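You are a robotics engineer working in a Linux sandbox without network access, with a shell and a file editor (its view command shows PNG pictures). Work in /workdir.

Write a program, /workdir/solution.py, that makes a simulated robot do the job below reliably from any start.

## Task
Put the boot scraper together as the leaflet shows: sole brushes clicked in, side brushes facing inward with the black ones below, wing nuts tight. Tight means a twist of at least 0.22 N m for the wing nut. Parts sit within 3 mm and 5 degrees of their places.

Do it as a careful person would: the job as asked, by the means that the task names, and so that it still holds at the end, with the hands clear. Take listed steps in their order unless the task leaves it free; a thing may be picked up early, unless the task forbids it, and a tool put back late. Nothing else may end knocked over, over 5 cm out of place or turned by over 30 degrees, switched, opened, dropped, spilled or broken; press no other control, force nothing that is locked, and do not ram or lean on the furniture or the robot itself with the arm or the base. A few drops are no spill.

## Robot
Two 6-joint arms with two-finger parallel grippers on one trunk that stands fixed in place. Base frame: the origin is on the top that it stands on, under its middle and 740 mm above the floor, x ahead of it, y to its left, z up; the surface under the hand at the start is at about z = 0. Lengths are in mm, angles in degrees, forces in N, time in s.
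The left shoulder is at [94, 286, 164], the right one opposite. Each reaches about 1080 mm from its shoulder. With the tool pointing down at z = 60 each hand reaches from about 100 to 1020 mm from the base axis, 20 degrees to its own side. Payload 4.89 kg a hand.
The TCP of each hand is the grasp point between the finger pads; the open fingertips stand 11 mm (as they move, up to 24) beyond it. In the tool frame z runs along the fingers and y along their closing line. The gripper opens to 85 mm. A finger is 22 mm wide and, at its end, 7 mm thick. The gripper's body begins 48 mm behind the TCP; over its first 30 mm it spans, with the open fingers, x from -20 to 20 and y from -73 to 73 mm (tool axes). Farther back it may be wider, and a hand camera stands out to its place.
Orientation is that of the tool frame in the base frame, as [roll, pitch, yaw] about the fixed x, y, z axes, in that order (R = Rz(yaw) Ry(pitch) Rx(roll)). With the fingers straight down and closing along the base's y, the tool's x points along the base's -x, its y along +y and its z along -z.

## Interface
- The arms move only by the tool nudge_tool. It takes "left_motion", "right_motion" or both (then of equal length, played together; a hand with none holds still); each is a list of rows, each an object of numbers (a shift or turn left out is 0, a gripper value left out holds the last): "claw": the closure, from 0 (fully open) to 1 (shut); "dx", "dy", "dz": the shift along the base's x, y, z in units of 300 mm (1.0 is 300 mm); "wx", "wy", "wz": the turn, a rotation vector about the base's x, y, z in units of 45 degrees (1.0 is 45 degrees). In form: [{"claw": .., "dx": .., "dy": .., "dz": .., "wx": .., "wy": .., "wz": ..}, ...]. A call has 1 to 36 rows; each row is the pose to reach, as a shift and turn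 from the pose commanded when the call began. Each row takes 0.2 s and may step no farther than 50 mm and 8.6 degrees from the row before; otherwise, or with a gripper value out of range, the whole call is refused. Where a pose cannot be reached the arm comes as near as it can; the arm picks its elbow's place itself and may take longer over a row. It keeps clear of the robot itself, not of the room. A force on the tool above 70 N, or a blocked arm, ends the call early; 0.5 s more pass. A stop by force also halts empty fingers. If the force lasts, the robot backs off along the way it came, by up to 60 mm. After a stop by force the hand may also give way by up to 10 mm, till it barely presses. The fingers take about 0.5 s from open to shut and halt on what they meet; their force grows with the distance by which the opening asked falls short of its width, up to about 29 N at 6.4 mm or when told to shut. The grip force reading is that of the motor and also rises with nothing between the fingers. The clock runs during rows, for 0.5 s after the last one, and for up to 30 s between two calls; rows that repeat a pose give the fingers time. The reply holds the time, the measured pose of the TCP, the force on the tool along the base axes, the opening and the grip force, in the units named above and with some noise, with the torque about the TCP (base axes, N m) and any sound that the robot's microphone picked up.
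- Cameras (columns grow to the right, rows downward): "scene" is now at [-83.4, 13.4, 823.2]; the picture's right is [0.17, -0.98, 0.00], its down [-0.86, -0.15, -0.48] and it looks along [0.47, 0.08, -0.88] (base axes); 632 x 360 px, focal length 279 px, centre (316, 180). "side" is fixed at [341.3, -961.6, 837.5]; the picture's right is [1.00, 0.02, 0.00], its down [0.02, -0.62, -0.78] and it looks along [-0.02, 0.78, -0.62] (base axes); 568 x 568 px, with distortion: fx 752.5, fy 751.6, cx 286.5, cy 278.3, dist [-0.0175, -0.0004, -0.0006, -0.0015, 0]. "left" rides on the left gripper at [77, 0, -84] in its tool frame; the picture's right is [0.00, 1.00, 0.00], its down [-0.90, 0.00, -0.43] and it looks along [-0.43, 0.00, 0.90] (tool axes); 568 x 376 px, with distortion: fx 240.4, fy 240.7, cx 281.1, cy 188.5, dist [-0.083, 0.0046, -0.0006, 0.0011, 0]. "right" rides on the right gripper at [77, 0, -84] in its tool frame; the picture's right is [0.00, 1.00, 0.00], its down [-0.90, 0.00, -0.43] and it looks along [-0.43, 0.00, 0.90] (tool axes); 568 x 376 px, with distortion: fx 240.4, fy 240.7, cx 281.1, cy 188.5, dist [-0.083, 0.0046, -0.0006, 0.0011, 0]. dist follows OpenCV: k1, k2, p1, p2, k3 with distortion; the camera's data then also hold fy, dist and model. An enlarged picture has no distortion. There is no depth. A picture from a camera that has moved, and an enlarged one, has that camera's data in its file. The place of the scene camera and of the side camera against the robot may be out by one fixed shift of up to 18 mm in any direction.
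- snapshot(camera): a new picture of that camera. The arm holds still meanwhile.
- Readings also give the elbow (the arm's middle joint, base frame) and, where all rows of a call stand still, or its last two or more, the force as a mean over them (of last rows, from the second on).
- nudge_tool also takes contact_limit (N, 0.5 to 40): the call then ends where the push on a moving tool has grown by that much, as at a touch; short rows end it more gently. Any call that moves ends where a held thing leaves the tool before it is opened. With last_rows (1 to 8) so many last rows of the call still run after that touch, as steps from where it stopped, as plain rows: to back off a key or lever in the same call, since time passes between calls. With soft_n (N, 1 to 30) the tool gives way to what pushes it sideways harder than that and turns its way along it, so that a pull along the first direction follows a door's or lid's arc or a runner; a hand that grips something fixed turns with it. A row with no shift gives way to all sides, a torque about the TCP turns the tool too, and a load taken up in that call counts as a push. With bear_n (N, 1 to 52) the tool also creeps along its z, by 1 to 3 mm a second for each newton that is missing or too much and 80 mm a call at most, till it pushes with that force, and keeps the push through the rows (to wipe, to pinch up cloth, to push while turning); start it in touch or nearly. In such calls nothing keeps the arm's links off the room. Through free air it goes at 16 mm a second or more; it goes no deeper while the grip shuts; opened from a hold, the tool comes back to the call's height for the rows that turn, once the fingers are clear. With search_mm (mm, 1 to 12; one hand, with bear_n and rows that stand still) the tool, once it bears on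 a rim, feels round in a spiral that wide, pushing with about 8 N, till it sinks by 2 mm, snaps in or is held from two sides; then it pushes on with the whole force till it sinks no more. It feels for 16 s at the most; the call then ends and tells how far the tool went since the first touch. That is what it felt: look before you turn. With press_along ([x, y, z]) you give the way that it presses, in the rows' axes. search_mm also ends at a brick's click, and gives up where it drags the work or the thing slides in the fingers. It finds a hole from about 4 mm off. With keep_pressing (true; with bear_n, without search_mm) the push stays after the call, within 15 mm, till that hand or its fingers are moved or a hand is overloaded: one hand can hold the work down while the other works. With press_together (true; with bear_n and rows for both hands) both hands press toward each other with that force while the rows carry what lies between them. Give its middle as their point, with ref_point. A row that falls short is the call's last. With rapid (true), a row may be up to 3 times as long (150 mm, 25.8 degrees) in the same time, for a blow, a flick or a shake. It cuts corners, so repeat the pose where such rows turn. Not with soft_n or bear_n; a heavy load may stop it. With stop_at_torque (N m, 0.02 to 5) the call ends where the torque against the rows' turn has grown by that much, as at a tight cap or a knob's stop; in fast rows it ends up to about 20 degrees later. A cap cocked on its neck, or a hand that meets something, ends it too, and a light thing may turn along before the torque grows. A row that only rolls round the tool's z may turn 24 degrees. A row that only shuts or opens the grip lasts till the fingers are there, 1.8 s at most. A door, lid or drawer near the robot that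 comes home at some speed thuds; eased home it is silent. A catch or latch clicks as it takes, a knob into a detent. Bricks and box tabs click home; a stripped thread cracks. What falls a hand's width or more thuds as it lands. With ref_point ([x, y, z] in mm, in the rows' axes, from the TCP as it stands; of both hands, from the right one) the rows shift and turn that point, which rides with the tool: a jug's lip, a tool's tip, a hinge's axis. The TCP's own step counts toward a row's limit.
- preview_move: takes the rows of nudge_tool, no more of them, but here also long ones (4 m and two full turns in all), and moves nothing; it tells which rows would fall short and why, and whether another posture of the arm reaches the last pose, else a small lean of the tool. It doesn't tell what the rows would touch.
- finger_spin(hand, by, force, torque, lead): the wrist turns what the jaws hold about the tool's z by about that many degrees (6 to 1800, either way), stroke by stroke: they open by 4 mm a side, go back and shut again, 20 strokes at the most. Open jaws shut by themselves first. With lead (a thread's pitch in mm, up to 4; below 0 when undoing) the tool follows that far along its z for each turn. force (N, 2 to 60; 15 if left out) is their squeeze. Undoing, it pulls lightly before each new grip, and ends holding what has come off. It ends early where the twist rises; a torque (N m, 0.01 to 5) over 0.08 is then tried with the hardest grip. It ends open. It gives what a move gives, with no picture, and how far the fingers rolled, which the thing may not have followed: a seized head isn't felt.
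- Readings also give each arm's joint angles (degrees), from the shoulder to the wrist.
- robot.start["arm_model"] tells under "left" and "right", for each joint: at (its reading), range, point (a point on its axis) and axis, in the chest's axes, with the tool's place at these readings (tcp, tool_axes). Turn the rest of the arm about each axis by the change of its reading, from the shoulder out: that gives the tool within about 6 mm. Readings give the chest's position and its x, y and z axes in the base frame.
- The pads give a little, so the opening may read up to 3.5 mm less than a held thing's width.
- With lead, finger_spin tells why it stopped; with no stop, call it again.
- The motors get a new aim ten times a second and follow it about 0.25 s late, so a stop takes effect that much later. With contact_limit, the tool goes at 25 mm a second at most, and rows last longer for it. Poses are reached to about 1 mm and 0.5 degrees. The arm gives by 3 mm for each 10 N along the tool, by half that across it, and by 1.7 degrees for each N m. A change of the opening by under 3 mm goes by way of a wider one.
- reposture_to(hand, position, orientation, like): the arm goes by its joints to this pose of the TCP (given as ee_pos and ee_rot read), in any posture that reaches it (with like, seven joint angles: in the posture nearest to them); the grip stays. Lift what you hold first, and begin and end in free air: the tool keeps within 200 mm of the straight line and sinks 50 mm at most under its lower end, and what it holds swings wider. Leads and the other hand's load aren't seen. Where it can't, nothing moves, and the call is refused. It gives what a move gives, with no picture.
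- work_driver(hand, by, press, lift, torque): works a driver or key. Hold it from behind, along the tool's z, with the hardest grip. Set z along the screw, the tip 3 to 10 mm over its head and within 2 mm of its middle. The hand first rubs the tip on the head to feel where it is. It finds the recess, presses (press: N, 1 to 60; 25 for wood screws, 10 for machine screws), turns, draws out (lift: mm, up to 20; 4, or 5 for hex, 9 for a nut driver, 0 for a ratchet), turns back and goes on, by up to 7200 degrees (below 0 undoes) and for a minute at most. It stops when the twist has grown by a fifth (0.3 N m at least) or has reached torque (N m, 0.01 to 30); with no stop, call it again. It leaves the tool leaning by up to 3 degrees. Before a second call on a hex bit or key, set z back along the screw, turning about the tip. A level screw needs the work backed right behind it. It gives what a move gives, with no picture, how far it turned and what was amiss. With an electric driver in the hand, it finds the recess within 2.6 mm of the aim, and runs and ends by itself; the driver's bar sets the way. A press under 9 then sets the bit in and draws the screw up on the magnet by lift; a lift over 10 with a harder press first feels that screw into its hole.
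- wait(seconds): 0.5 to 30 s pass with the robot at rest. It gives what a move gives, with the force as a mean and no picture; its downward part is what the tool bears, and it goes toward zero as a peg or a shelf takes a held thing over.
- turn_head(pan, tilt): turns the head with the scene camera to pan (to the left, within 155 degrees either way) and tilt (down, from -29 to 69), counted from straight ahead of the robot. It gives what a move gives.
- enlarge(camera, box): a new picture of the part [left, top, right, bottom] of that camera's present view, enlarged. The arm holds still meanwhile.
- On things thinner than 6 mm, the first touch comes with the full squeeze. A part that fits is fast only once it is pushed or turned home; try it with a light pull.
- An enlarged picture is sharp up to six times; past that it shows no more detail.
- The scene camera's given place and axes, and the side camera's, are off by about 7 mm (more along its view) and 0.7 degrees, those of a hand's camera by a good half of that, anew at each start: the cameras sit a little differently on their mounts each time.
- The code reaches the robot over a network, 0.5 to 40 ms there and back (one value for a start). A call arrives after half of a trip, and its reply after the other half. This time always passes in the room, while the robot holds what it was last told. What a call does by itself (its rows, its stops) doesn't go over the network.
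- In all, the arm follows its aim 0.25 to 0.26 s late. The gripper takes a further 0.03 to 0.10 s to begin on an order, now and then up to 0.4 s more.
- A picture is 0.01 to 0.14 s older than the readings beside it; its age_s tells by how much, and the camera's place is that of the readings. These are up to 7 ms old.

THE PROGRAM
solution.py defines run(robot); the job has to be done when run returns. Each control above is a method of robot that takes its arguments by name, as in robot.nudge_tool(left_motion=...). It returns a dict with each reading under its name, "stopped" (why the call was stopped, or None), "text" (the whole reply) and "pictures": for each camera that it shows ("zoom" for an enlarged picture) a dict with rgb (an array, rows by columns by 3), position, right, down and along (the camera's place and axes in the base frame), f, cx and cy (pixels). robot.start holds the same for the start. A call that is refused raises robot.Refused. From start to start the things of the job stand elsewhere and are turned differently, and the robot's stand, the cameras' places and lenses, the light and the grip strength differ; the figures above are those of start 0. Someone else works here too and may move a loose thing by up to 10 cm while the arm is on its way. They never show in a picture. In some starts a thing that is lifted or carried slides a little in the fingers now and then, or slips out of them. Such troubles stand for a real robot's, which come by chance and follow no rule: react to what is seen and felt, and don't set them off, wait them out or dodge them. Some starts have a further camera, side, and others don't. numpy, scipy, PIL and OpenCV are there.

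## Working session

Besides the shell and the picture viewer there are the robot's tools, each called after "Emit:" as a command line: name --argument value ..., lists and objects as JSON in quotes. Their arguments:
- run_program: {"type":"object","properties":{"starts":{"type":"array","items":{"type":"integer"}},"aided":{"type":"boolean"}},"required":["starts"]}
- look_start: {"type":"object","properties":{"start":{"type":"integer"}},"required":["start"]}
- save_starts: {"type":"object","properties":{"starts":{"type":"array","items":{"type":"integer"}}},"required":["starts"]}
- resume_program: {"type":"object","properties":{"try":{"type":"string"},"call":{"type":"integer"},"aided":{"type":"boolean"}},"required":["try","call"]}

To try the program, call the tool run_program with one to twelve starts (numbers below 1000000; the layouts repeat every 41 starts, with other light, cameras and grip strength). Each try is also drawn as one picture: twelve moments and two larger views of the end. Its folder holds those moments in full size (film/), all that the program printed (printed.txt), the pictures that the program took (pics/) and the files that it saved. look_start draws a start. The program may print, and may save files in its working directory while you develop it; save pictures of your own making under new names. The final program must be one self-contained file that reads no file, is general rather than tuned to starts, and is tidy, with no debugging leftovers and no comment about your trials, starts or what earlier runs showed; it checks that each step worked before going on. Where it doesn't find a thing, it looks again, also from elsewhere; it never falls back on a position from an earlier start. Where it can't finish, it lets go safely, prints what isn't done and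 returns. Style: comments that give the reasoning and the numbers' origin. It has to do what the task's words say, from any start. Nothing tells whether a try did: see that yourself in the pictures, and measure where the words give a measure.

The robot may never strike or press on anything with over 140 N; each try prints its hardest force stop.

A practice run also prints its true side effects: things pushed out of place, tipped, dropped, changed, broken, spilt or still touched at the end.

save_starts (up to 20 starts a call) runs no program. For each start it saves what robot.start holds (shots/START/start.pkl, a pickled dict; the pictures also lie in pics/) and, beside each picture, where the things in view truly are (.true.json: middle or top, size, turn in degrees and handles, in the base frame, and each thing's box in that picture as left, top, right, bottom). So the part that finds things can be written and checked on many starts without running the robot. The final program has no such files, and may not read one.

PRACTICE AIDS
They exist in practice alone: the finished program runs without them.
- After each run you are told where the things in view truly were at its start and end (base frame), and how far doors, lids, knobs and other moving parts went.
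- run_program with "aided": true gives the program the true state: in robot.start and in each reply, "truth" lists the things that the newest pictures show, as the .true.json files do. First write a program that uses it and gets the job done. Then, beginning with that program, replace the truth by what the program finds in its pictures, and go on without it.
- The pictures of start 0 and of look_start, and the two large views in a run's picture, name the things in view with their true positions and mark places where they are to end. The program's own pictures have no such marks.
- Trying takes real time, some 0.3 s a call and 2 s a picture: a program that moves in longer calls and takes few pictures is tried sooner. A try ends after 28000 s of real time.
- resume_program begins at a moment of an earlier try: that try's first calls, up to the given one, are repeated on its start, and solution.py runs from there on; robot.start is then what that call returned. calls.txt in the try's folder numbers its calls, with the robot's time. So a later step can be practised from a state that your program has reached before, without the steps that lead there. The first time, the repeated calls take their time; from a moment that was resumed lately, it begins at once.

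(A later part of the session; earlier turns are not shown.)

```bash
cd /workdir; cat src/p92_job.py dev/tail_log.py dev/util.py; ls runs; ls runs/018_start4; nproc; free -g
```

```text
# ---------------------------------------------------------------- the job

def advance(hands, places):
    """Fits a part at one of the places, or does what has to be done before that."""
    room, kind = hands[0].room, places[0].kind
    parts = [part for part in room.loose if part.kind is kind]
    if out_of_reach(hands, room.base, 4):
        pull_base(hands)
    elif not parts:
        search(hands, kind)
    elif way := best_fitting(hands, parts, places):
        grip, part, place, yaw = way
        pick_up(grip, part)
        fit(grip.hand, place, yaw)
    elif not set_aside(hands, parts, places):
        neighbours = [other for other in room.loose for part in parts
                      if other.kind is not kind and box_distance(other.spine(), [part.box()]).min() < 70]
        if not set_aside(hands, neighbours):
            raise PartLost(f"no {kind.name} can be got at", parts[0])


def free_hands(hands):
    """Gets both hands empty and into free air."""
    for hand in hands:
        if hand.grip is None and hand.aim[2] < TRAVEL_Z - 5:
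            hand.let_go()
        hand.rise()
        if hand.grip is not None:
            put_down(hand)


def recover(hands, trouble):
    """Frees the hands and looks for what has gone astray."""
    room = hands[0].room
    free_hands(hands)
    if isinstance(trouble, BaseLost):
        note_base(room, looks(hands, [room.base.xy] + stations(room)))
    if isinstance(trouble, PartLost):
        room.loose = [part for part in room.loose if part is not trouble.part]
        room.let_downs.append(trouble.part)
        search(hands, trouble.part.kind, trouble.part.xy)


def assemble(hands):
    room, trouble = hands[0].room, None
    for places in STEPS:
        for _ in range(10 + 5 * len(places)):
            empty = [place for place in places if place not in room.filled]
            if not empty:
                break
            try:
                if trouble is not None:
                    recover(hands, trouble)
                trouble = None
                advance(hands, empty)
            except Trouble as newest:
                print(f"{newest}; trying again")
                trouble = newest
        else:
            raise Trouble(f"too many tries for the {places[0].kind.name}")


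def run(robot):
    room = Room()
    hands = left, right = Hand(robot, "left", room), Hand(robot, "right", room)
    left.other, right.other = right, left
    try:
        survey(hands)
        assemble(hands)
        print("The boot scraper is put together.")
    except Trouble as trouble:
        undone = [place.kind.name for place in itertools.chain(*STEPS) if place not in room.filled]
        print(f"Stopped: {trouble}. Not fitted: {', '.join(undone)}.")
    free_hands(hands)
    for hand in hands:
        hand.park()

import pickle, time, traceback
np.set_printoptions(precision=1,suppress=True,linewidth=200)
OUT=open('log.txt','w',buffering=1); CALLS=open('all.txt','w',buffering=1)
NAMES={'sole brush':SOLE,'scraper bar':BAR,'spacer sleeve':SLEEVE,'stiff side brush':BLACK,'soft side brush':YELLOW,'wing nut':NUT,'scraper base':BASE}
G=dict(n=0,t=0,truth=[],pics=[],tag='',real=time.time())
def say(*a):
    s='%4d %5.0f '%(G['n'],G['t'])+' '.join(('%.2f'%x if isinstance(x,(float,np.floating)) else str(x)) for x in a); print(s,file=OUT); print(s,file=CALLS)
class Spy:
    def __init__(s,robot): s.r=robot; s.start=robot.start; s.Refused=robot.Refused
    def __getattr__(s,n):
        def f(**k):
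            r=getattr(s.r,n)(**k); G['n']+=1; G['t']=r.get('time_s',G['t'])
            if n in('snapshot','enlarge'): G['truth']=r.get('truth',[])
            if n=='nudge_tool':
                side='left' if 'left_motion' in k else 'right'; rows=k[side+'_motion']
                heard=[l for l in r['text'].splitlines() if l.startswith('heard')]
                print('   %d %.1f %s r%d'%(G['n'],G['t'],side[0],len(rows)),{a:b for a,b in k.items() if 'motion' not in a} or '',r[side+'_ee_pos'],r[side+'_ee_rot'],'F',r[side+'_wrist_force'],'M',r[side+'_moment'],'w',r[side+'_gripper_width'],(r['stopped'] or '')[:110],heard or '',file=CALLS)
                if heard or (r['stopped'] and not re.search('torque grew|as much as was asked',r['stopped'])): say('   !',heard,r['stopped'])
                if 'search_mm' in k: say('   search:',[l for l in r['text'].splitlines() if not re.match('(left|right|time|chest|head)',l)])
            return r
        return f
import re
def true(kind,xy):
    c=[t for t in G['truth'] if NAMES.get(t['name']) is kind]
    if not c: return None
    t=min(c,key=lambda t:norm(np.array(t['centre'])-xy))
    return np.array(t['centre'],float),t['yaw']-(90 if kind in (SOLE,BLACK,YELLOW) else 0),t.get('tilt',0)
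def off(thing,yaw):
    t=true(thing.kind,thing.points([0,0,thing.kind.height/2]))
    if t is None: return ''
    return 'true-est %s dz %.1f yaw %.1f tilt %s'%((t[0][:2]-thing.xy)@about_z(yaw)[:2,:2],t[0][2]-thing.z-(50 if thing.kind is BASE else thing.kind.height/2),0 if thing.kind is SLEEVE else wrap(t[1]-thing.yaw,180),t[2])
def pack(p,hand,tag,**k):
    return dict(tag=tag,n=G['n'],side=hand.side,pose=hand.pose,width=hand.width,img=cv2.imencode('.jpg',p.rgb,[cv2.IMWRITE_JPEG_QUALITY,97,cv2.IMWRITE_JPEG_SAMPLING_FACTOR,cv2.IMWRITE_JPEG_SAMPLING_FACTOR_444])[1],hidden=np.packbits(p.hidden),
      place=p.given_place,axes=p.given_axes,focal=p.focal,centre=p.centre,dist=p.distortion,mount=hand.camera.mount,tint=hand.camera.table_tint,truth=G['truth'],**k)
def flat(t): return None if t is None else (t.kind.name,t.xy,t.yaw,t.z)
def _pic(name):
    old=getattr(Hand,name)
    def new(self,*a):
        p=old(self,*a); G['pics'].append(pack(p,self,G['tag'],how=name,base=flat(self.room.base),held=flat(self.grip and self.grip.part(self.pose)),arg=G.get('arg'),filled=len(self.room.filled))); return p
    setattr(Hand,name,new)
_pic('zoom'); _pic('snapshot')
def hook(name,before=None,after=None):
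    old=globals()[name]
    def new(*a,**k):
        tag=G['tag']; G['tag']=name
        if before: before(*a,**k)
        try: r=old(*a,**k)
        except Trouble as e:
            if not getattr(e,'said',0): say('TROUBLE in',name,':',e); e.said=1
            raise
        finally: G['tag']=tag
        if after: after(r,*a,**k)
        return r
    globals()[name]=new
hook('calibrate',after=lambda r,h:say('calibrate',r,h[0].room.base.xy,h[0].room.base.yaw,h[0].room.base.z,off(h[0].room.base,0)))
hook('survey',after=lambda r,h:say('survey',h[0].room.corner,len(h[0].room.clutter),[(p.kind.name[:4],*np.round(p.xy).astype(int).tolist(),round(float(p.score),2)) for p in h[0].room.loose if p.score<SURE_MATCH[p.kind]],len(h[0].room.loose)))
hook('look_down',before=lambda h,xy:G.update(arg=xy))
hook('search',before=lambda h,k,n=None:say('search',k.name,n),after=lambda r,h,k,n=None:say('  known',[(*np.round(p.xy).astype(int).tolist(),round(float(p.score),2)) for p in h[0].room.loose if p.kind is k]))
hook('locate_base',before=lambda h:G.update(b=h.room.base),after=lambda r,h:say('  base',h.room.base.xy-G['b'].xy,h.room.base.yaw-G['b'].yaw,off(h.room.base,0)))
hook('inspect',before=lambda h,p:G.update(arg=flat(p)),after=lambda r,h,p:say('  inspect',r.xy-p.xy,r.yaw-p.yaw,off(r,h.pose[5])))
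hook('seen_in_hand',after=lambda r,h:say('  in hand',np.array2string(r,precision=2),'w',h.width,off(h.grip.part(h.pose),h.pose[5])))
hook('pick_up',before=lambda g,p:say('PICK',g.hand.side,p.kind.name,p.xy,'local',g.local,'open',g.opening,'cost',g.cost))
hook('put_down',after=lambda r,h,p=None:say('PUT',h.room.loose[-1].xy))
hook('pull_base',before=lambda h:say('PULL',h[0].room.base.xy),after=lambda r,h:say('  pulled',h[0].room.base.xy))
class Enough(Exception): pass
def count(*a):
    G['troubles']=G.get('troubles',0)+1
    if G['troubles']>LIMIT: raise Enough()
hook('line_up'); hook('recover',before=count); hook('advance',before=lambda *a: G['t']>MAXT and (G.update(troubles=99),count()))
hook('slide_in',after=lambda r,h,home:say('  slide',r,h.pose[2]-home[2],'calls',G['n']-G['n0'],'xy',(h.pose-home)[:2]@about_z(home[5])[:2,:2]),before=lambda *a:G.update(n0=G['n']))
hook('thread_on',after=lambda r,h:say('  thread',r,h.pose[2],'calls',G['n']-G['n0']),before=lambda *a:G.update(n0=G['n']))
LIMIT=6; MAXT=1100
hook('click_in',after=lambda r,h,home:say('  click',r,h.pose[2]-home[2]))
hook('start_nut',after=lambda r,h,home:say('  start nut',r,h.pose[2]-home[2]))
hook('tighten',after=lambda r,h,f:say('  tight',(f[2]-h.pose[2])/.625,h.moment[2]))
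hook('fit',after=lambda r,h,p,y:say('FITTED',p.kind.name,p.xy))
_run=run
def run(robot):
    try: _run(Spy(robot))
    except Enough: say('ENOUGH')
    except BaseException:
        say(traceback.format_exc()); raise
    finally:
        say('END cpu',time.process_time(),'real',time.time()-G['real'],'pics',len(G['pics'])); pickle.dump(G['pics'],open('data.pkl','wb'))
import numpy as np, cv2, pickle, json, glob, os
from scipy.spatial.transform import Rotation as Rot
def project(pic,P):
    P=np.atleast_2d(P)-pic['position']
    z=P@pic['along']; x=P@pic['right']/z; y=P@pic['down']/z
    bad=z<=0
    if 'dist' in pic and pic['dist'] is not None:
        k1,k2,p1,p2,k3=pic['dist']; r2=x*x+y*y; g=1+k1*r2+k2*r2*r2; bad|=r2>3.5
        x,y=x*g+2*p1*x*y+p2*(r2+2*x*x), y*g+p1*(r2+2*y*y)+2*p2*x*y
    o=np.c_[pic['f']*x+pic['cx'],pic.get('fy',pic['f'])*y+pic['cy']]; o[bad]=-1e4
    return o
def rays(pic,uv):
    uv=np.atleast_2d(np.array(uv,float))
    K=np.array([[pic['f'],0,pic['cx']],[0,pic.get('fy',pic['f']),pic['cy']],[0,0,1]])
    n=cv2.undistortPointsIter(uv[:,None],K,np.array(pic.get('dist',np.zeros(5)),float),None,None,(3,40,1e-9))[:,0]
    return n[:,:1]*pic['right']+n[:,1:]*pic['down']+pic['along']
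def onplane(pic,uv,z):
    d=rays(pic,uv); return pic['position']+d*((z-pic['position'][2])/d[:,2:])
def ortho(pic,x0,x1,y0,y1,res,z=0):
    xs=np.arange(x1,x0,-res); ys=np.arange(y1,y0,-res)
    X,Y=np.meshgrid(xs,ys,indexing='ij')
    uv=project(pic,np.c_[X.ravel(),Y.ravel(),np.full(X.size,z)]).reshape(*X.shape,2).astype(np.float32)
    return cv2.remap(pic['rgb'],uv[...,0],uv[...,1],cv2.INTER_LINEAR)
def loadpic(path):
    d=json.load(open(path[:-4]+'.json'))
    d={k:(np.array(v,float) if isinstance(v,list) else v) for k,v in d.items()}
    d['rgb']=cv2.imread(path)[:,:,::-1].copy(); return d
def start(s): return pickle.load(open(f'/workdir/shots/{s}/start.pkl','rb'))
def truth(s):
    T={}
    for f in glob.glob(f'/workdir/shots/{s}/pics/*.true.json'):
        for t in json.load(open(f))['things']: T[(t['name'],tuple(t['centre']))]=t
    return list(T.values())
def grid(ims,n,size=None):
    if size: ims=[cv2.resize(i,size,interpolation=cv2.INTER_AREA) for i in ims]
    ims=[np.dstack([i]*3) if i.ndim==2 else i for i in ims]
    while len(ims)%n: ims.append(np.zeros_like(ims[0]))
    return np.vstack([np.hstack(ims[i:i+n]) for i in range(0,len(ims),n)])
def save(name,im): cv2.imwrite('/workdir/v/'+name+'.png',im[:,:,::-1] if im.ndim==3 else im)
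def unpack(d,cams):
    import main as M
    p=M.Picture.__new__(M.Picture)
    p.rgb=cv2.imdecode(d['img'],1); p.camera=cams[d['side']]
    p.given_place,p.given_axes,p.focal,p.centre,p.distortion=d['place'],d['axes'],d['focal'],d['centre'],d['dist']
    p.hidden=np.unpackbits(d['hidden'])[:p.rgb.shape[0]*p.rgb.shape[1]].reshape(p.rgb.shape[:2])
    p.meta=d; return p
NAMES={'sole brush':'SOLE','scraper bar':'BAR','spacer sleeve':'SLEEVE','stiff side brush':'BLACK','soft side brush':'YELLOW','wing nut':'NUT','scraper base':'BASE'}
def thing_of(t):
    import main as M
    k=getattr(M,NAMES[t['name']])
    return M.Thing(k,np.array(t['centre'][:2],float),t['yaw']-(90 if k in (M.SOLE,M.BLACK,M.YELLOW) else 0),t['foot_top_z'][0])
def load(path):
    import main as M
    D=pickle.load(open(path,'rb')); cams={'left':M.Camera(),'right':M.Camera()}
    P=[unpack(d,cams) for d in D['pics']]
    for p in P:
        if p.meta['tag']=='first': M.learn_table_tint(p)
    things=[]
    for t in D['truth']:
        t=thing_of(t)
        if not any(o.kind is t.kind and np.linalg.norm(o.xy-t.xy)<10 for o in things): things.append(t)
    return P,things,cams
def world(s):
    import main as M
    d=pickle.load(open('/workdir/dev/rooms.pkl','rb'))[s]; room=M.Room(); room.corner,room.fixtures,room.clutter=d['corner'],d['fixtures'],d['clutter']
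    K={k.name:k for k in list(M.KIT)+[M.BASE]}; T=[M.Thing(K[n],xy,yaw) for n,xy,yaw in d['things']]
    room.base=[t for t in T if t.kind is M.BASE][0]; room.loose=[t for t in T if t.kind is not M.BASE]
    class R: pass
    R.start=start(s); R.start.setdefault('text','')
    L,Rr=M.Hand(R,'left',room),M.Hand(R,'right',room); L.other,Rr.other=Rr,L
    return room,(L,Rr)
def run_pics(run):
    import main as M
    K={k.name:k for k in list(M.KIT)+[M.BASE]}; out=[]
    for d in pickle.load(open(f'/workdir/runs/{run}/data.pkl','rb')):
        cam=M.Camera(); cam.mount=d['mount']; cam.table_tint=d['tint']; p=unpack(d,{d['side']:cam})
        for key in('base','held','arg'):
            v=d.get(key); setattr(p,key,M.Thing(K[v[0]],v[1],v[2],v[3]) if isinstance(v,tuple) else v)
        p.tag,p.n,p.pose=d['tag'],d['n'],d['pose']; out.append(p)
    return out
def drawn(p,thing=None,outline=None,text=''):
    import main as M
    im=p.rgb.copy(); im[p.hidden>0]=im[p.hidden>0]*.7+[0,0,40]
    if thing is not None:
        for u in p.project(thing.points((outline or M.OUTLINES[thing.kind]).edges[:,:3])): cv2.circle(im,tuple(np.round(u).astype(int)),1,(255,0,0),-1)
    cv2.putText(im,'%d %s'%(p.n,text),(5,20),0,.7,(255,255,0),2); return im
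002_start0
003_start0
004_start0
004_start2
004_start6
005_start0
006_start0
007_start0
008_start0
009_start0
010_start0
011_start0
012_start0
012_start18
013_start1
013_start12
013_start14
013_start16
013_start17
013_start2
013_start3
013_start4
013_start5
013_start6
013_start7
013_start9
016_start3
017_start0
018_start1
018_start2
018_start3
018_start4
018_start5
018_start6
018_start7
018_start8
all.txt
calls.txt
data.pkl
film
film.png
log.txt
pics
printed.txt
solution.py
2
               total        used        free      shared  buff/cache   available
Mem:               3           0           3           0           0           3
Swap:              0           0           0
```

```bash
cd /workdir; cat runs/018_start7/log.txt | cut -c1-220 | head -150; cat runs/018_start7/printed.txt | head -30
```

```text
  74    60 calibrate False [242.1  84. ] 345.04 0.20 true-est [-0.1  1. ] dz -0.2 yaw -0.0 tilt 0
 121   104 calibrate True [242.   83.9] 344.84 0.11 true-est [0.  1.1] dz -0.1 yaw 0.2 tilt 0
 121   104 survey [736. 536.] 9 [] 15
 121   104 PULL [242.   83.9]
 125   130   base [-0.   0.1] 0.07 true-est [0. 1.] dz -0.1 yaw 0.1 tilt 0
 133   143   base [-0.7  0.1] -0.32 true-est [0.4 0.7] dz -0.1 yaw 0.4 tilt 0
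 133   143   pulled [243.6  82.3]
 133   143 PULL [243.6  82.3]
 136   147   base [-0.2 -0.1] 0.01 true-est [0.6 0.8] dz -0.1 yaw 0.4 tilt 0
 148   163   base [-2.5  0.6] -0.43 true-est [0.9 0.6] dz -0.1 yaw -0.2 tilt 0
 148   163   pulled [248.1  78.4]
 148   163 PULL [248.1  78.4]
 151   166   base [0.1 0.3] -0.09 true-est [0.9 0.3] dz -0.1 yaw -0.1 tilt 0
 163   182   base [-0.9  0.3] -0.37 true-est [0.4 0.9] dz -0.1 yaw 0.3 tilt 0
 163   182   pulled [249.6  77.1]
 163   182 PULL [249.6  77.1]
 166   186   base [-0.1 -0.3] 0.11 true-est [0.5 1.2] dz -0.1 yaw 0.2 tilt 0
 176   200   base [0.1 0. ] -0.23 true-est [-0.1  0.3] dz -0.1 yaw 0.4 tilt 0
 176   200   pulled [251.1  75.7]
 176   200 PICK right sole brush [312.2 412.6] local [ 0.  0. 28.  0.  0.  0.] open 43 cost 37.44
 179   210   inspect [ 1.1 -2.9] 0.88 true-est [-1.4  1.3] dz 0.0 yaw 0.1 tilt 0
 187   218   in hand [-1.61 -1.33 -0.41  0.36] w 36.30 true-est [-1.4  0.1] dz 0.0 yaw 0.2 tilt 0
 193   225   base [ 0.1 -0. ] 0.00 true-est [-0.2  0.3] dz -0.1 yaw 0.4 tilt 0
 196   232   in hand [-1.   -0.64 -0.95  0.5 ] w 36.30 true-est [-0.1 -0. ] dz -0.1 yaw 0.4 tilt 0
 202   239    ! ['heard: snap'] None
 205   244   click True 0.09
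 207   249 FITTED sole brush (-31, 21)
 207   249 PICK left sole brush [ 248.4 -280.9] local [  0.   0.  28.  -0.   0. 180.] open 43 cost 42.61
 212   263   inspect [-0.1 -8.8] 0.72 true-est [-0.7  0.2] dz 0.0 yaw -0.1 tilt 0
 212   263 TROUBLE in pick_up : the sole brush needs another grip
 214   267 PICK left sole brush [ 248.3 -289.7] local [-26.9  -0.   27.7   0.   12.  180. ] open 52 cost 42.00
 217   275   inspect [0.9 0.4] 0.36 true-est [0.2 0.7] dz 0.0 yaw -0.5 tilt 0
 229   305 PUT [ 144.7 -118. ]
 229   305 PICK left sole brush [ 144.7 -118. ] local [  0.   0.  28.  -0.   0. 180.] open 52 cost 0.00
 232   312   inspect [ 0.3 -1.1] 0.05 true-est [-1.1  0. ] dz 0.0 yaw -0.2 tilt 0
 236   318   in hand [-1.78 -0.39  0.    0.39] w 36.00 true-est [-1.1  0.3] dz 0.0 yaw -0.2 tilt 0
 241   323   base [-0.4 -0.3] -0.03 true-est [0.2 0.6] dz -0.1 yaw 0.4 tilt 0
 243   330   in hand [-0.56 -0.17  0.17  0.53] w 36.00 true-est [-0.1 -0.3] dz -0.1 yaw -0.6 tilt 0
 246   334    ! ['heard: snap'] None
 249   339   click True 0.09
 251   344 FITTED sole brush (31, 21)
 251   344 PICK left scraper bar [452.2  86.8] local [  0.    0.   41.9  -0.    0.  180. ] open 30 cost 0.00
 254   350   inspect [-0.5 -0.4] 0.04 true-est [-0.7  0.1] dz 0.0 yaw -0.0 tilt 0
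 259   357   in hand [-0.36 -0.47  0.02  0.57] w 12.20 true-est [-0.4 -0.3] dz 0.0 yaw 0.0 tilt 0
 264   363   base [0.2 0.1] 0.03 true-est [-0.   0.6] dz -0.1 yaw 0.4 tilt 0
 266   368   in hand [-0.11 -0.71  0.06  0.52] w 12.20 true-est [ 0.4 -0.2] dz 0.1 yaw 0.3 tilt 0
 272   378   slide True 1.19 calls 3 xy [-0.2  0.6]
 274   383 FITTED scraper bar (0, -81)
 274   383 PICK left sleeve [412.5 276.5] local [ 0.   0.  28.3  0.   0.   0. ] open 36 cost 0.00
 277   391   inspect [ 1.9 -1.1] 0.00 true-est [-0.4  0.6] dz 0.0 yaw 0.0 tilt 0
 281   397   in hand [-0.   -0.58  0.    0.56] w 18.20 true-est [-0.4 -0.4] dz 0.0 yaw 0.0 tilt 0
 285   403   base [-0.1 -0.4] 0.04 true-est [0.1 0.9] dz -0.1 yaw 0.4 tilt 0
 287   406   in hand [-0.33 -0.75  0.    0.58] w 18.20 true-est [0.4 0. ] dz 0.2 yaw 0.0 tilt 0
 294   420   thread True 55.10 calls 5
 296   424 FITTED sleeve (np.float64(95.0), np.float64(-35.0))
 296   424 PICK left sleeve [492.5 305.5] local [ 0.   0.  28.3  0.   0.   0. ] open 36 cost 0.00
 299   432   inspect [ 0.1 -0.9] 0.00 true-est [0.3 0.3] dz 0.0 yaw 0.0 tilt 0
 306   441   in hand [-0.17 -0.54  0.    0.54] w 16.80 true-est [0.3 0.2] dz 0.0 yaw 0.0 tilt 0
 310   447   base [0.2 0.2] -0.04 true-est [-0.   0.8] dz -0.1 yaw 0.4 tilt 0
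 312   450   in hand [-0.29 -0.5   0.    0.53] w 16.80 true-est [-0.4 -0.4] dz -0.4 yaw 0.0 tilt 0
 320   464   thread True 54.60 calls 5
 322   469 FITTED sleeve (np.float64(95.0), np.float64(65.0))
 322   469 PICK right sleeve [498.4 -38.3] local [  0.    0.   28.3  -0.    0.  165. ] open 36 cost 0.00
 327   482   inspect [-0.1 -0. ] 0.00 true-est [ 0.4 -0.2] dz 0.0 yaw 0.0 tilt 0
 334   491   in hand [-0.23 -0.1   0.    0.61] w 17.90 true-est [0.1 0.4] dz 0.0 yaw 0.0 tilt 1
 338   496   base [0.1 0.3] 0.03 true-est [-0.1  0.5] dz -0.1 yaw 0.4 tilt 0
 341   500   in hand [-0.45 -0.08  0.    0.61] w 17.90 true-est [ 0.  -0.5] dz -0.1 yaw 0.0 tilt 0
 351   516   thread True 54.80 calls 5
 353   520 FITTED sleeve (np.float64(-95.0), np.float64(-35.0))
 353   520 PICK right sleeve [ 666.  -200.6] local [ 0.   0.  28.3  0.   0.  45. ] open 36 cost 41.02
 357   531   inspect [0.9 0.3] 0.00 true-est [0.3 0.2] dz 0.0 yaw 0.0 tilt 0
 361   537   in hand [-0.27 -0.15  0.    0.65] w 17.80 true-est [ 0.3 -0. ] dz -0.0 yaw 0.0 tilt 0
 366   545   base [0.2 0.1] -0.02 true-est [-0.3  0.3] dz -0.1 yaw 0.4 tilt 0
 368   548   in hand [ 0.18 -0.12  0.    0.57] w 17.80 true-est [ 0.2 -0.3] dz -0.2 yaw 0.0 tilt 0
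 374   560   thread True 54.80 calls 5
 376   564 FITTED sleeve (np.float64(-95.0), np.float64(65.0))
 376   564 PICK right black side brush [299.6 258.3] local [ 0.   0.  31.5  0.   0.   0. ] open 66 cost 0.00
 379   571   inspect [0.4 3.8] -0.42 true-est [0.1 0.1] dz 0.0 yaw -0.5 tilt 0
 383   577   in hand [ 0.17  0.03 -0.16  0.88] w 52.70 true-est [ 0.1 -0.1] dz 0.0 yaw -0.6 tilt 0
 389   584   base [-0.3 -0.1] 0.03 true-est [0.  0.5] dz -0.1 yaw 0.4 tilt 0
 393   589   in hand [-0.53 -0.28 -0.18  0.86] w 52.70 true-est [-0.2 -0.1] dz 0.2 yaw -0.4 tilt 0
 400   605   slide True 1.39 calls 5 xy [0.3 0.8]
 402   609 FITTED black side brush (81.5, 15)
 402   609 PICK right black side brush [ 325.  -191.5] local [  0.    0.   31.5  -0.    0.  180. ] open 60 cost 30.81
 406   619   inspect [ 1.9 -2.7] 0.28 true-est [0.9 0.7] dz 0.0 yaw 0.0 tilt 0
 411   626   in hand [ 0.58 -0.25 -0.16  0.9 ] w 52.60 true-est [ 0.8 -0.4] dz 0.0 yaw -0.2 tilt 0
 417   634   base [-0.1  0.2] -0.02 true-est [0.1 0.2] dz -0.1 yaw 0.4 tilt 0
 420   638   in hand [-0.58 -0.31 -0.11  0.87] w 52.60 true-est [-0.6 -0.1] dz -0.4 yaw 0.3 tilt 0
 428   654   slide True -0.11 calls 6 xy [-0.  -0.1]
 430   658 FITTED black side brush (-81.5, 15)
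 430   658 PULL [250.9  75.8]
 433   663   base [-0.1 -0.4] -0.01 true-est [0.3 0.6] dz -0.1 yaw 0.4 tilt 0
 442   676   base [-1.8  0.9] -0.02 true-est [0.1 1.1] dz -0.1 yaw -0.6 tilt 0
 442   676   pulled [251.9  74.9]
 442   676 PICK right yellow side brush [ 281.1 -113.8] local [ 0.   0.  31.5  0.   0.   0. ] open 66 cost 0.00
 445   683   inspect [ 0.3 -1.5] 0.01 true-est [0.6 0.3] dz 0.0 yaw 0.4 tilt 0
 452   692   in hand [-0.03 -0.22  0.14  0.89] w 52.70 true-est [ 0.6 -0. ] dz -0.0 yaw 0.5 tilt 0
 458   698   base [-0.1 -0.2] -0.11 true-est [0.2 1.3] dz -0.1 yaw -0.5 tilt 0
 463   703   in hand [0.08 0.   0.09 0.85] w 52.70 true-est [ 0. -0.] dz 0.4 yaw 0.5 tilt 0
 472   717   slide True 0.09 calls 5 xy [ 0.5 -0.6]
 474   721 FITTED yellow side brush (81.5, 15)
 474   721 PICK right yellow side brush [301.4 344.9] local [  0.    0.   31.5  -0.    0.  180. ] open 66 cost 0.00
 477   728   inspect [ 0.2 -1.4] -0.04 true-est [0.4 0.6] dz 0.0 yaw -0.5 tilt 0
 481   735   in hand [-0.   -0.53 -0.14  0.87] w 52.80 true-est [0.4 0.4] dz 0.0 yaw 0.4 tilt 0
 487   741   base [0.3 0.2] 0.03 true-est [-0.   1.1] dz -0.1 yaw -0.5 tilt 0
 490   745   in hand [-0.33  0.08 -0.09  0.86] w 52.80 true-est [-0.4 -0.3] dz -0.3 yaw -0.3 tilt 0
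 499   760   slide True -0.11 calls 6 xy [0.1 0.2]
 501   763 FITTED yellow side brush (-81.5, 15)
 501   763 PICK right wing nut [ 483.8 -281.3] local [ 0.   0.  27.3  0.   0.   0. ] open 34 cost 39.74
 504   772   inspect [0.4 0.5] 0.25 true-est [0.  0.3] dz -0.5 yaw 0.4 tilt 0
 511   780   in hand [0.   0.25 0.   0.4 ] w 17.00 true-est [ 0.  -0.1] dz -0.5 yaw 0.7 tilt 0
 515   785   base [-0.2  0.2] -0.06 true-est [0.2 0.9] dz -0.1 yaw -0.5 tilt 0
 517   788   in hand [0.29 0.08 0.14 0.29] w 17.00 true-est [ 0.2 -0.1] dz 0.3 yaw 0.5 tilt 1
 521   796   start nut True 5.99
 584   881   tight 9.76 0.40
 586   885 FITTED wing nut (np.float64(95.0), np.float64(-35.0))
 586   885 PICK right wing nut [ 537.4 -176.2] local [ 0.   0.  27.3  0.   0.   0. ] open 24 cost 49.22
 589   893   inspect [ 1.  -0.1] -0.59 true-est [0.1 0.8] dz -0.5 yaw -0.1 tilt 0
 593   899   in hand [-0.5  -0.34  0.98  0.38] w 16.80 true-est [0.1 0.5] dz -0.5 yaw -0.4 tilt 0
 596   904   base [ 0.6 -0.6] -0.00 true-est [-0.4  1.5] dz -0.1 yaw -0.4 tilt 0
 598   907   in hand [-0.21  0.08  1.12  0.34] w 17.30 true-est [0.3 0.5] dz -1.4 yaw 0.4 tilt 3
 600   911   start nut False 7.79
 600   911 TROUBLE in fit : the wing nut did not go home
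 607   934 PUT [295.9 230.9]
 607   934 PICK right wing nut [295.9 230.9] local [  0.    0.   27.3  -0.    0.  180. ] open 34 cost 0.00
 611   946   inspect [0.3 0.3] -0.18 true-est [0.2 0.2] dz -0.5 yaw -1.1 tilt 0
 617   953   in hand [-0.29 -0.33  0.    0.36] w 16.60 true-est [ 0.2 -0.2] dz -0.5 yaw -1.4 tilt 0
 622   958 TROUBLE in locate_base : the studs are not where they were
 627   977 PUT [295.5 230.6]
 657  1006 PICK right wing nut [295.5 230.6] local [  0.    0.   27.3  -0.    0.  180. ] open 34 cost 0.00
 661  1017   inspect [-0.3  0.5] -0.05 true-est [0.2 0.1] dz -0.5 yaw -1.0 tilt 0
 666  1023   in hand [-0.21 -0.25  0.    0.35] w 16.80 true-est [ 0.2 -0.3] dz -0.5 yaw -1.1 tilt 0
 671  1028 TROUBLE in locate_base : the studs are not where they were
 676  1045 PUT [294.9 232.2]
 706  1076 PICK right wing nut [294.9 232.2] local [  0.    0.   27.3  -0.    0.  180. ] open 34 cost 0.00
 710  1087   inspect [-0.4  0.2] -1.95 true-est [0.5 0.4] dz -0.5 yaw 1.1 tilt 0
 720  1098   in hand [-0.04 -0.54  0.56  0.41] w 16.90 true-est [ 0.5 -0.2] dz 0.5 yaw 1.1 tilt 1
 725  1102 TROUBLE in locate_base : the studs are not where they were
 730  1119 PUT [293.8 230.4]
 760  1148 ENOUGH
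 760  1148 END cpu 99.77 real 1331.72 pics 254
the sole brush needs another grip; trying again
the wing nut did not go home; trying again
the studs are not where they were; trying again
the studs are not where they were; trying again
the studs are not where they were; trying again
```

View /workdir/runs/018_start4/film.png

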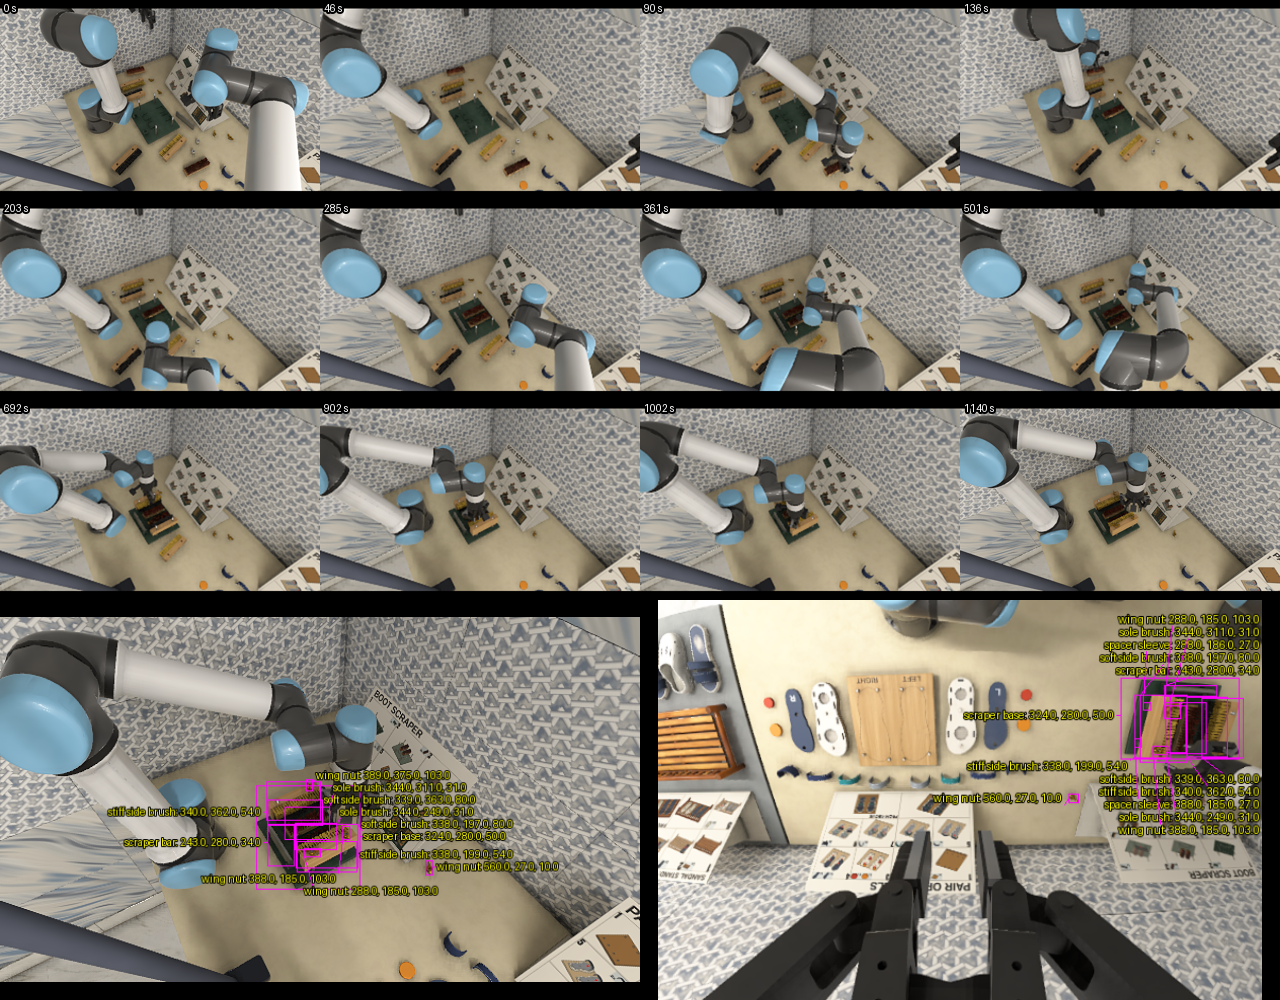

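```bash
cd /workdir; awk '$1>=125 && $1<=150' runs/018_start7/all.txt | cut -c1-260 | head -40; grep -h "PULL" runs/018_start*/log.txt | head -20; grep -c . runs/018_start*/log.txt; grep -h "END\|ENOUGH" runs/018_start*/log.txt
```

```text
 125   130   base [-0.   0.1] 0.07 true-est [0. 1.] dz -0.1 yaw 0.1 tilt 0
   126 133.5 r r9 {'contact_limit': 7.0} [325.3, 25.0, 130.6] [179.9, 0.0, -180.0] F [1.0, -1.1, -0.1] M [-0.01, 0.0, 0.03] w 30.3  
   127 136.7 r r10 {'contact_limit': 7.0} [325.0, 25.0, 76.3] [180.0, 0.0, -180.0] F [0.8, -0.2, 0.1] M [0.04, -0.02, -0.01] w 30.3  
   128 137.6 r r1  [325.0, 25.1, 76.5] [179.9, 0.0, -180.0] F [1.0, 0.9, 0.5] M [0.02, 0.0, -0.03] w 7.7  
   129 139.1 r r8 {'contact_limit': 25} [327.4, 23.2, 76.5] [180.0, -0.1, -180.0] F [6.5, -5.5, 0.8] M [-0.15, -0.1, -0.07] w 7.7 stopped in row 5 (right hand): the force on the tool changed by as much as was asked; the commanded pose now l 
   130 140.4 r r1  [327.3, 23.3, 76.5] [180.0, -0.1, -180.0] F [0.4, -0.3, -0.7] M [0.0, 0.02, -0.01] w 30.3  
   131 143.3 r r12  [325.1, 25.2, 179.9] [180.0, -0.1, -180.0] F [0.8, -0.2, -0.1] M [0.01, -0.03, 0.03] w 30.3  
 133   143   base [-0.7  0.1] -0.32 true-est [0.4 0.7] dz -0.1 yaw 0.4 tilt 0
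 133   143   pulled [243.6  82.3]
 133   143 PULL [243.6  82.3]
   134 146.7 r r1  [324.1, 25.6, 180.7] [180.0, -0.1, -180.0] F [0.4, -0.2, 0.0] M [0.0, 0.05, -0.02] w 30.3  
 136   147   base [-0.2 -0.1] 0.01 true-est [0.6 0.8] dz -0.1 yaw 0.4 tilt 0
   137 150.0 r r9 {'contact_limit': 7.0} [324.1, 25.1, 130.5] [180.0, -0.1, -180.0] F [0.1, -1.5, -0.2] M [-0.01, 0.02, -0.02] w 30.3  
   138 150.7 r r1  [324.1, 24.2, 130.5] [180.0, -0.1, -180.0] F [0.3, 0.3, -0.6] M [0.01, 0.01, 0.02] w 30.3  
   139 151.4 r r1  [325.6, 23.0, 130.1] [-179.9, 0.4, 180.0] F [-0.9, -0.3, 0.4] M [0.01, 0.01, -0.01] w 30.3  
   140 154.6 r r10 {'contact_limit': 7.0} [323.0, 24.5, 76.8] [-179.9, 0.4, 180.0] F [1.1, -0.5, 0.1] M [0.0, -0.01, 0.01] w 30.3  
   141 155.3 r r1  [325.1, 23.9, 76.7] [-180.0, -0.1, 180.0] F [0.9, 0.4, 0.0] M [0.02, -0.02, -0.02] w 30.3  
   142 156.0 r r1  [325.9, 23.7, 75.4] [-180.0, -0.1, 180.0] F [0.8, 0.0, 0.5] M [0.0, 0.03, 0.01] w 30.3  
   143 156.9 r r1  [325.9, 23.4, 75.5] [-179.9, -0.1, 180.0] F [-0.1, -2.2, 0.8] M [-0.01, 0.0, -0.02] w 7.4  
   144 159.0 r r7 {'contact_limit': 25} [333.9, 18.8, 75.6] [179.8, -0.6, -180.0] F [2.3, -1.6, -0.2] M [-0.03, 0.01, -0.02] w 7.4 stopped in row 7 (right hand): the force on the tool changed by as much as was asked; the commanded pose now l 
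   145 159.9 r r1  [333.0, 19.0, 75.3] [180.0, 0.1, 180.0] F [-0.6, -0.2, 0.1] M [0.01, 0.0, 0.0] w 30.4  
   146 162.8 r r12  [333.5, 18.3, 179.8] [180.0, 0.1, 180.0] F [0.8, -0.4, -0.1] M [0.01, -0.02, 0.01] w 30.4  
 148   163   base [-2.5  0.6] -0.43 true-est [0.9 0.6] dz -0.1 yaw -0.2 tilt 0
 148   163   pulled [248.1  78.4]
 148   163 PULL [248.1  78.4]
   149 165.9 r r1  [329.5, 18.1, 179.1] [-179.8, 0.6, 180.0] F [0.0, 0.0, 0.0] M [0.02, -0.03, 0.02] w 30.4  
 108    96 PULL [277.8 275.7]
 120   151 PULL [277.8 275.7]
 133   169 PULL [277.9 275.6]
 147   186 PULL [278.6 273.5]
 163   205 PULL [279.3 272.3]
 178   222 PULL [279.7 271.2]
 194   240 PULL [280.4 269.1]
 211   259 PULL [280.8 268.2]
 225   276 PULL [281.5 266.6]
 241   294 PULL [282.1 265.4]
 255   311 PULL [282.8 263.7]
 270   329 PULL [283.5 262.9]
 285   347 PULL [284.1 260.8]
 301   366 PULL [284.8 259.1]
 317   384 PULL [285.9 256.7]
 333   402 PULL [286.8 254.9]
 350   421 PULL [287.5 253.1]
 365   439 PULL [288.3 251.7]
 381   457 PULL [289.3 249.7]
 398   476 PULL [290.4 246.8]
runs/018_start1/log.txt:85
runs/018_start2/log.txt:66
runs/018_start3/log.txt:85
runs/018_start4/log.txt:125
runs/018_start5/log.txt:58
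runs/018_start6/log.txt:138
runs/018_start7/log.txt:141
runs/018_start8/log.txt:46
 414   497 END cpu 96.29 real 718.12 pics 192
 636   950 END cpu 235.84 real 1235.43 pics 353
 415   510 END cpu 94.69 real 700.07 pics 193
 706  1140 ENOUGH
 706  1140 END cpu 66.82 real 1450.39 pics 139
 270   455 ENOUGH
 270   455 END cpu 52.88 real 626.55 pics 125
 677  1115 ENOUGH
 677  1115 END cpu 79.75 real 1301.63 pics 181
 760  1148 ENOUGH
 760  1148 END cpu 99.77 real 1331.72 pics 254
 303   483 ENOUGH
 303   483 END cpu 101.72 real 677.04 pics 150
```

```bash
cd /workdir; grep -H "TROUBLE\|   ! " runs/018_start*/log.txt | grep -v "heard: snap'\] None" | cut -c6-200; cat shots/0/pics/000_scene.true.json | head -c 1500
```

```text
018_start2/log.txt:  83   107 TROUBLE in line_up : the sole brush has slid in the fingers
018_start2/log.txt: 114   161 TROUBLE in line_up : the sole brush has slid in the fingers
018_start2/log.txt: 115   165    ! [] stopped in row 13 (left hand): the held thing left the tool; the commanded pose is now the measured one
018_start2/log.txt: 115   165 TROUBLE in recover : the sole brush has slipped out of the fingers
018_start2/log.txt: 210   324 TROUBLE in inspect : the sole brush is not where it was
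018_start2/log.txt: 257   396 TROUBLE in inspect : the sole brush is not where it was
018_start4/log.txt: 116   183    ! [] stopped in row 14 (left hand): the held thing left the tool; the commanded pose is now the measured one
018_start4/log.txt: 116   183 TROUBLE in pick_up : the sole brush has slipped out of the fingers
018_start4/log.txt: 195   323    ! [] stopped in row 2 (right hand): it sank and bears again, or is held from two sides; the commanded pose is now the measured one
018_start5/log.txt: 140   165    ! ['heard: pop'] stopped in row 6 (left hand): the force on the tool changed by as much as was asked; the commanded pose now lies on the row's line, as far along 
018_start5/log.txt: 141   166 TROUBLE in fit : the sole brush did not go home
018_start5/log.txt: 142   170    ! ['heard: pop'] None
018_start5/log.txt: 162   214 TROUBLE in line_up : the sole brush has slid in the fingers
018_start5/log.txt: 184   263 TROUBLE in line_up : the sole brush has slid in the fingers
018_start5/log.txt: 207   312 TROUBLE in line_up : the sole brush has slid in the fingers
018_start5/log.txt: 227   359 TROUBLE in line_up : the sole brush has slid in the fingers
018_start5/log.txt: 249   407 TROUBLE in line_up : the sole brush has slid in the fingers
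018_start5/log.txt: 270   455 TROUBLE in line_up : the sole brush has slid in the fingers
018_start6/log.txt: 166   242 TROUBLE in line_up : the sole brush has slid in the fingers
018_start6/log.txt: 252   402 TROUBLE in pick_up : the fingers did not close on the sleeve
018_start6/log.txt: 282   456    ! [] stopped in row 2 (right hand): it sank and bears again, or is held from two sides; the commanded pose is now the measured one
018_start6/log.txt: 374   618 TROUBLE in line_up : the black side brush has slid in the fingers
018_start6/log.txt: 457   762 TROUBLE in line_up : the yellow side brush has slid in the fingers
018_start6/log.txt: 671  1094 TROUBLE in line_up : the wing nut has slid in the fingers
018_start7/log.txt: 212   263 TROUBLE in pick_up : the sole brush needs another grip
018_start7/log.txt: 600   911 TROUBLE in fit : the wing nut did not go home
018_start7/log.txt: 622   958 TROUBLE in locate_base : the studs are not where they were
018_start7/log.txt: 671  1028 TROUBLE in locate_base : the studs are not where they were
018_start7/log.txt: 725  1102 TROUBLE in locate_base : the studs are not where they were
018_start8/log.txt: 119   179 TROUBLE in pick_up : the hand met something
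018_start8/log.txt: 130   204 TROUBLE in pick_up : the hand met something
018_start8/log.txt: 177   276 TROUBLE in pick_up : the hand met something
018_start8/log.txt: 224   350 TROUBLE in pick_up : the hand met something
018_start8/log.txt: 272   422 TROUBLE in pick_up : the hand met something
018_start8/log.txt: 296   467 TROUBLE in pick_up : the sole brush needs another grip
018_start8/log.txt: 303   483 TROUBLE in pick_up : the hand met something
{"time_s": 0.0, "things": [{"name": "scraper base", "centre": [263.0, 124.0, 50.0], "size": [244.0, 200.0, 100.0], "yaw": -90.0, "tilt": 0, "foot_top_z": [0.0, 101.0], "box": [253, 163, 340, 237]}, {"name": "scraper bar", "centre": [418.0, 242.0, 21.0], "size": [130.0, 12.0, 42.0], "yaw": -94.0, "tilt": 0, "foot_top_z": [0.0, 42.0], "box": [254, 145, 292, 161]}, {"name": "stiff side brush", "centre": [271.0, 364.0, 13.0], "size": [53.0, 156.0, 26.0], "yaw": -34.0, "tilt": 0, "foot_top_z": [0.0, 26.0], "box": [204, 166, 247, 201]}, {"name": "soft side brush", "centre": [521.0, 453.0, 13.0], "size": [53.0, 156.0, 26.0], "yaw": 170.0, "tilt": 0, "foot_top_z": [0.0, 26.0], "box": [203, 111, 247, 136]}, {"name": "stiff side brush", "centre": [297.0, -140.0, 13.0], "size": [53.0, 156.0, 26.0], "yaw": 91.0, "tilt": 0, "foot_top_z": [0.0, 26.0], "box": [372, 180, 392, 229]}, {"name": "soft side brush", "centre": [255.0, -59.0, 13.0], "size": [53.0, 156.0, 26.0], "yaw": -86.0, "tilt": 0, "foot_top_z": [0.0, 26.0], "box": [345, 186, 364, 236]}, {"name": "spacer sleeve", "centre": [456.0, 175.0, 14.0], "size": [18.0, 18.0, 28.0], "yaw": 67.0, "tilt": 0, "foot_top_z": [0.0, 28.0], "box": [292, 144, 297, 152]}, {"name": "spacer sleeve", "centre": [394.0, 345.0, 14.0], "size": [18.0, 18.0, 28.0], "yaw": 56.0, "tilt": 0, "foot_top_z": [0.0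, 28.0], "box": [239, 151, 246, 160]}, {"name": "spacer sleeve", "centre": [420.0, -71.0, 14.0], "size": [18.0, 18.0, 28.0], "yaw": 32.0, "tilt": 0, "foot
```

```bash
cd /workdir; grep -l "left the tool" runs/*/all.txt runs/*/printed.txt runs/*/log.txt 2>/dev/null; grep -H -B1 "left the tool" runs/*/all.txt | cut -c6-250; grep -n "w [0-3]\.[0-9] " runs/01[678]*/all.txt | cut -c1-200 | head
```

```text
runs/017_start0/all.txt
runs/018_start2/all.txt
runs/018_start4/all.txt
runs/017_start0/log.txt
runs/018_start2/log.txt
runs/018_start4/log.txt
017_start0/all.txt- 259   424   in hand [1.83 0.13 0.   0.56] w 16.90 true-est [ 1.  -0.3] dz 0.0 yaw 0.0 tilt 0
017_start0/all.txt:   260 427.0 r r14  [420.7, -69.7, 151.8] [-180.0, 0.3, 180.0] F [-0.1, -0.3, 0.6] M [0.0, -0.05, 0.01] w 0.3 stopped in row 14 (right hand): the held thing left the tool; the commanded pose is now the measured one 
017_start0/all.txt: 260   427    ! [] stopped in row 14 (right hand): the held thing left the tool; the commanded pose is now the measured one

018_start2/all.txt- 114   161 TROUBLE in line_up : the sole brush has slid in the fingers
018_start2/all.txt:   115 165.1 l r13  [337.2, 49.9, 180.0] [-179.8, 0.3, -179.8] F [-0.2, 0.2, 0.0] M [0.0, 0.02, 0.0] w 0.0 stopped in row 13 (left hand): the held thing left the tool; the commanded pose is now the measured one 
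018_start2/all.txt: 115   165    ! [] stopped in row 13 (left hand): the held thing left the tool; the commanded pose is now the measured one

018_start4/all.txt- 115   180   in hand [ 0.72  0.11 -0.17  0.38] w 36.00 true-est [0.3 0. ] dz 0.0 yaw 0.1 tilt 0
018_start4/all.txt:   116 183.1 l r14  [192.8, 7.6, 145.4] [-179.8, 0.5, 135.0] F [-0.5, -0.2, -0.3] M [-0.03, 0.02, -0.01] w 0.3 stopped in row 14 (left hand): the held thing left the tool; the commanded pose is now the measured one 
018_start4/all.txt: 116   183    ! [] stopped in row 14 (left hand): the held thing left the tool; the commanded pose is now the measured one
runs/017_start0/all.txt:64: 106   154   in hand [0.16 0.53 0.38 0.42] w 35.80 true-est [ 0.2 -0.2] dz 0.0 yaw 0.3 tilt 0
runs/017_start0/all.txt:90: 129   196   inspect [0.5 0.7] -0.11 true-est [-0.2  0.1] dz 0.0 yaw 0.4 tilt 0
runs/017_start0/all.txt:98: 137   205   in hand [0.62 0.18 0.08 0.57] w 12.10 true-est [0.8 0.3] dz 0.0 yaw 0.4 tilt 0
runs/017_start0/all.txt:104: 145   216   in hand [0.71 0.18 0.14 0.5 ] w 12.10 true-est [ 0.3 -0.1] dz -0.9 yaw 0.0 tilt 0
runs/017_start0/all.txt:149: 186   289   inspect [1. 1.] 0.00 true-est [-0.2 -0.2] dz 0.0 yaw 0.0 tilt 0
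runs/017_start0/all.txt:154: 191   296   in hand [1.25 0.21 0.   0.53] w 16.90 true-est [0.8 0.3] dz 0.0 yaw 0.0 tilt 1
runs/017_start0/all.txt:159: 199   304   in hand [1.21 0.33 0.   0.48] w 16.90 true-est [0.7 0.3] dz 0.5 yaw 0.0 tilt 1
runs/017_start0/all.txt:184: 220   352   inspect [1.1 0.2] 0.00 true-est [-0.4 -0.2] dz 0.0 yaw 0.0 tilt 0
runs/017_start0/all.txt:191: 227   360   in hand [0.04 0.25 0.   0.56] w 16.40 true-est [-0.4  0.2] dz 0.0 yaw 0.0 tilt 0
runs/017_start0/all.txt:197: 236   370   in hand [0.21 0.33 0.   0.49] w 16.40 true-est [-0.2  0.4] dz -0.2 yaw 0.0 tilt 0
```

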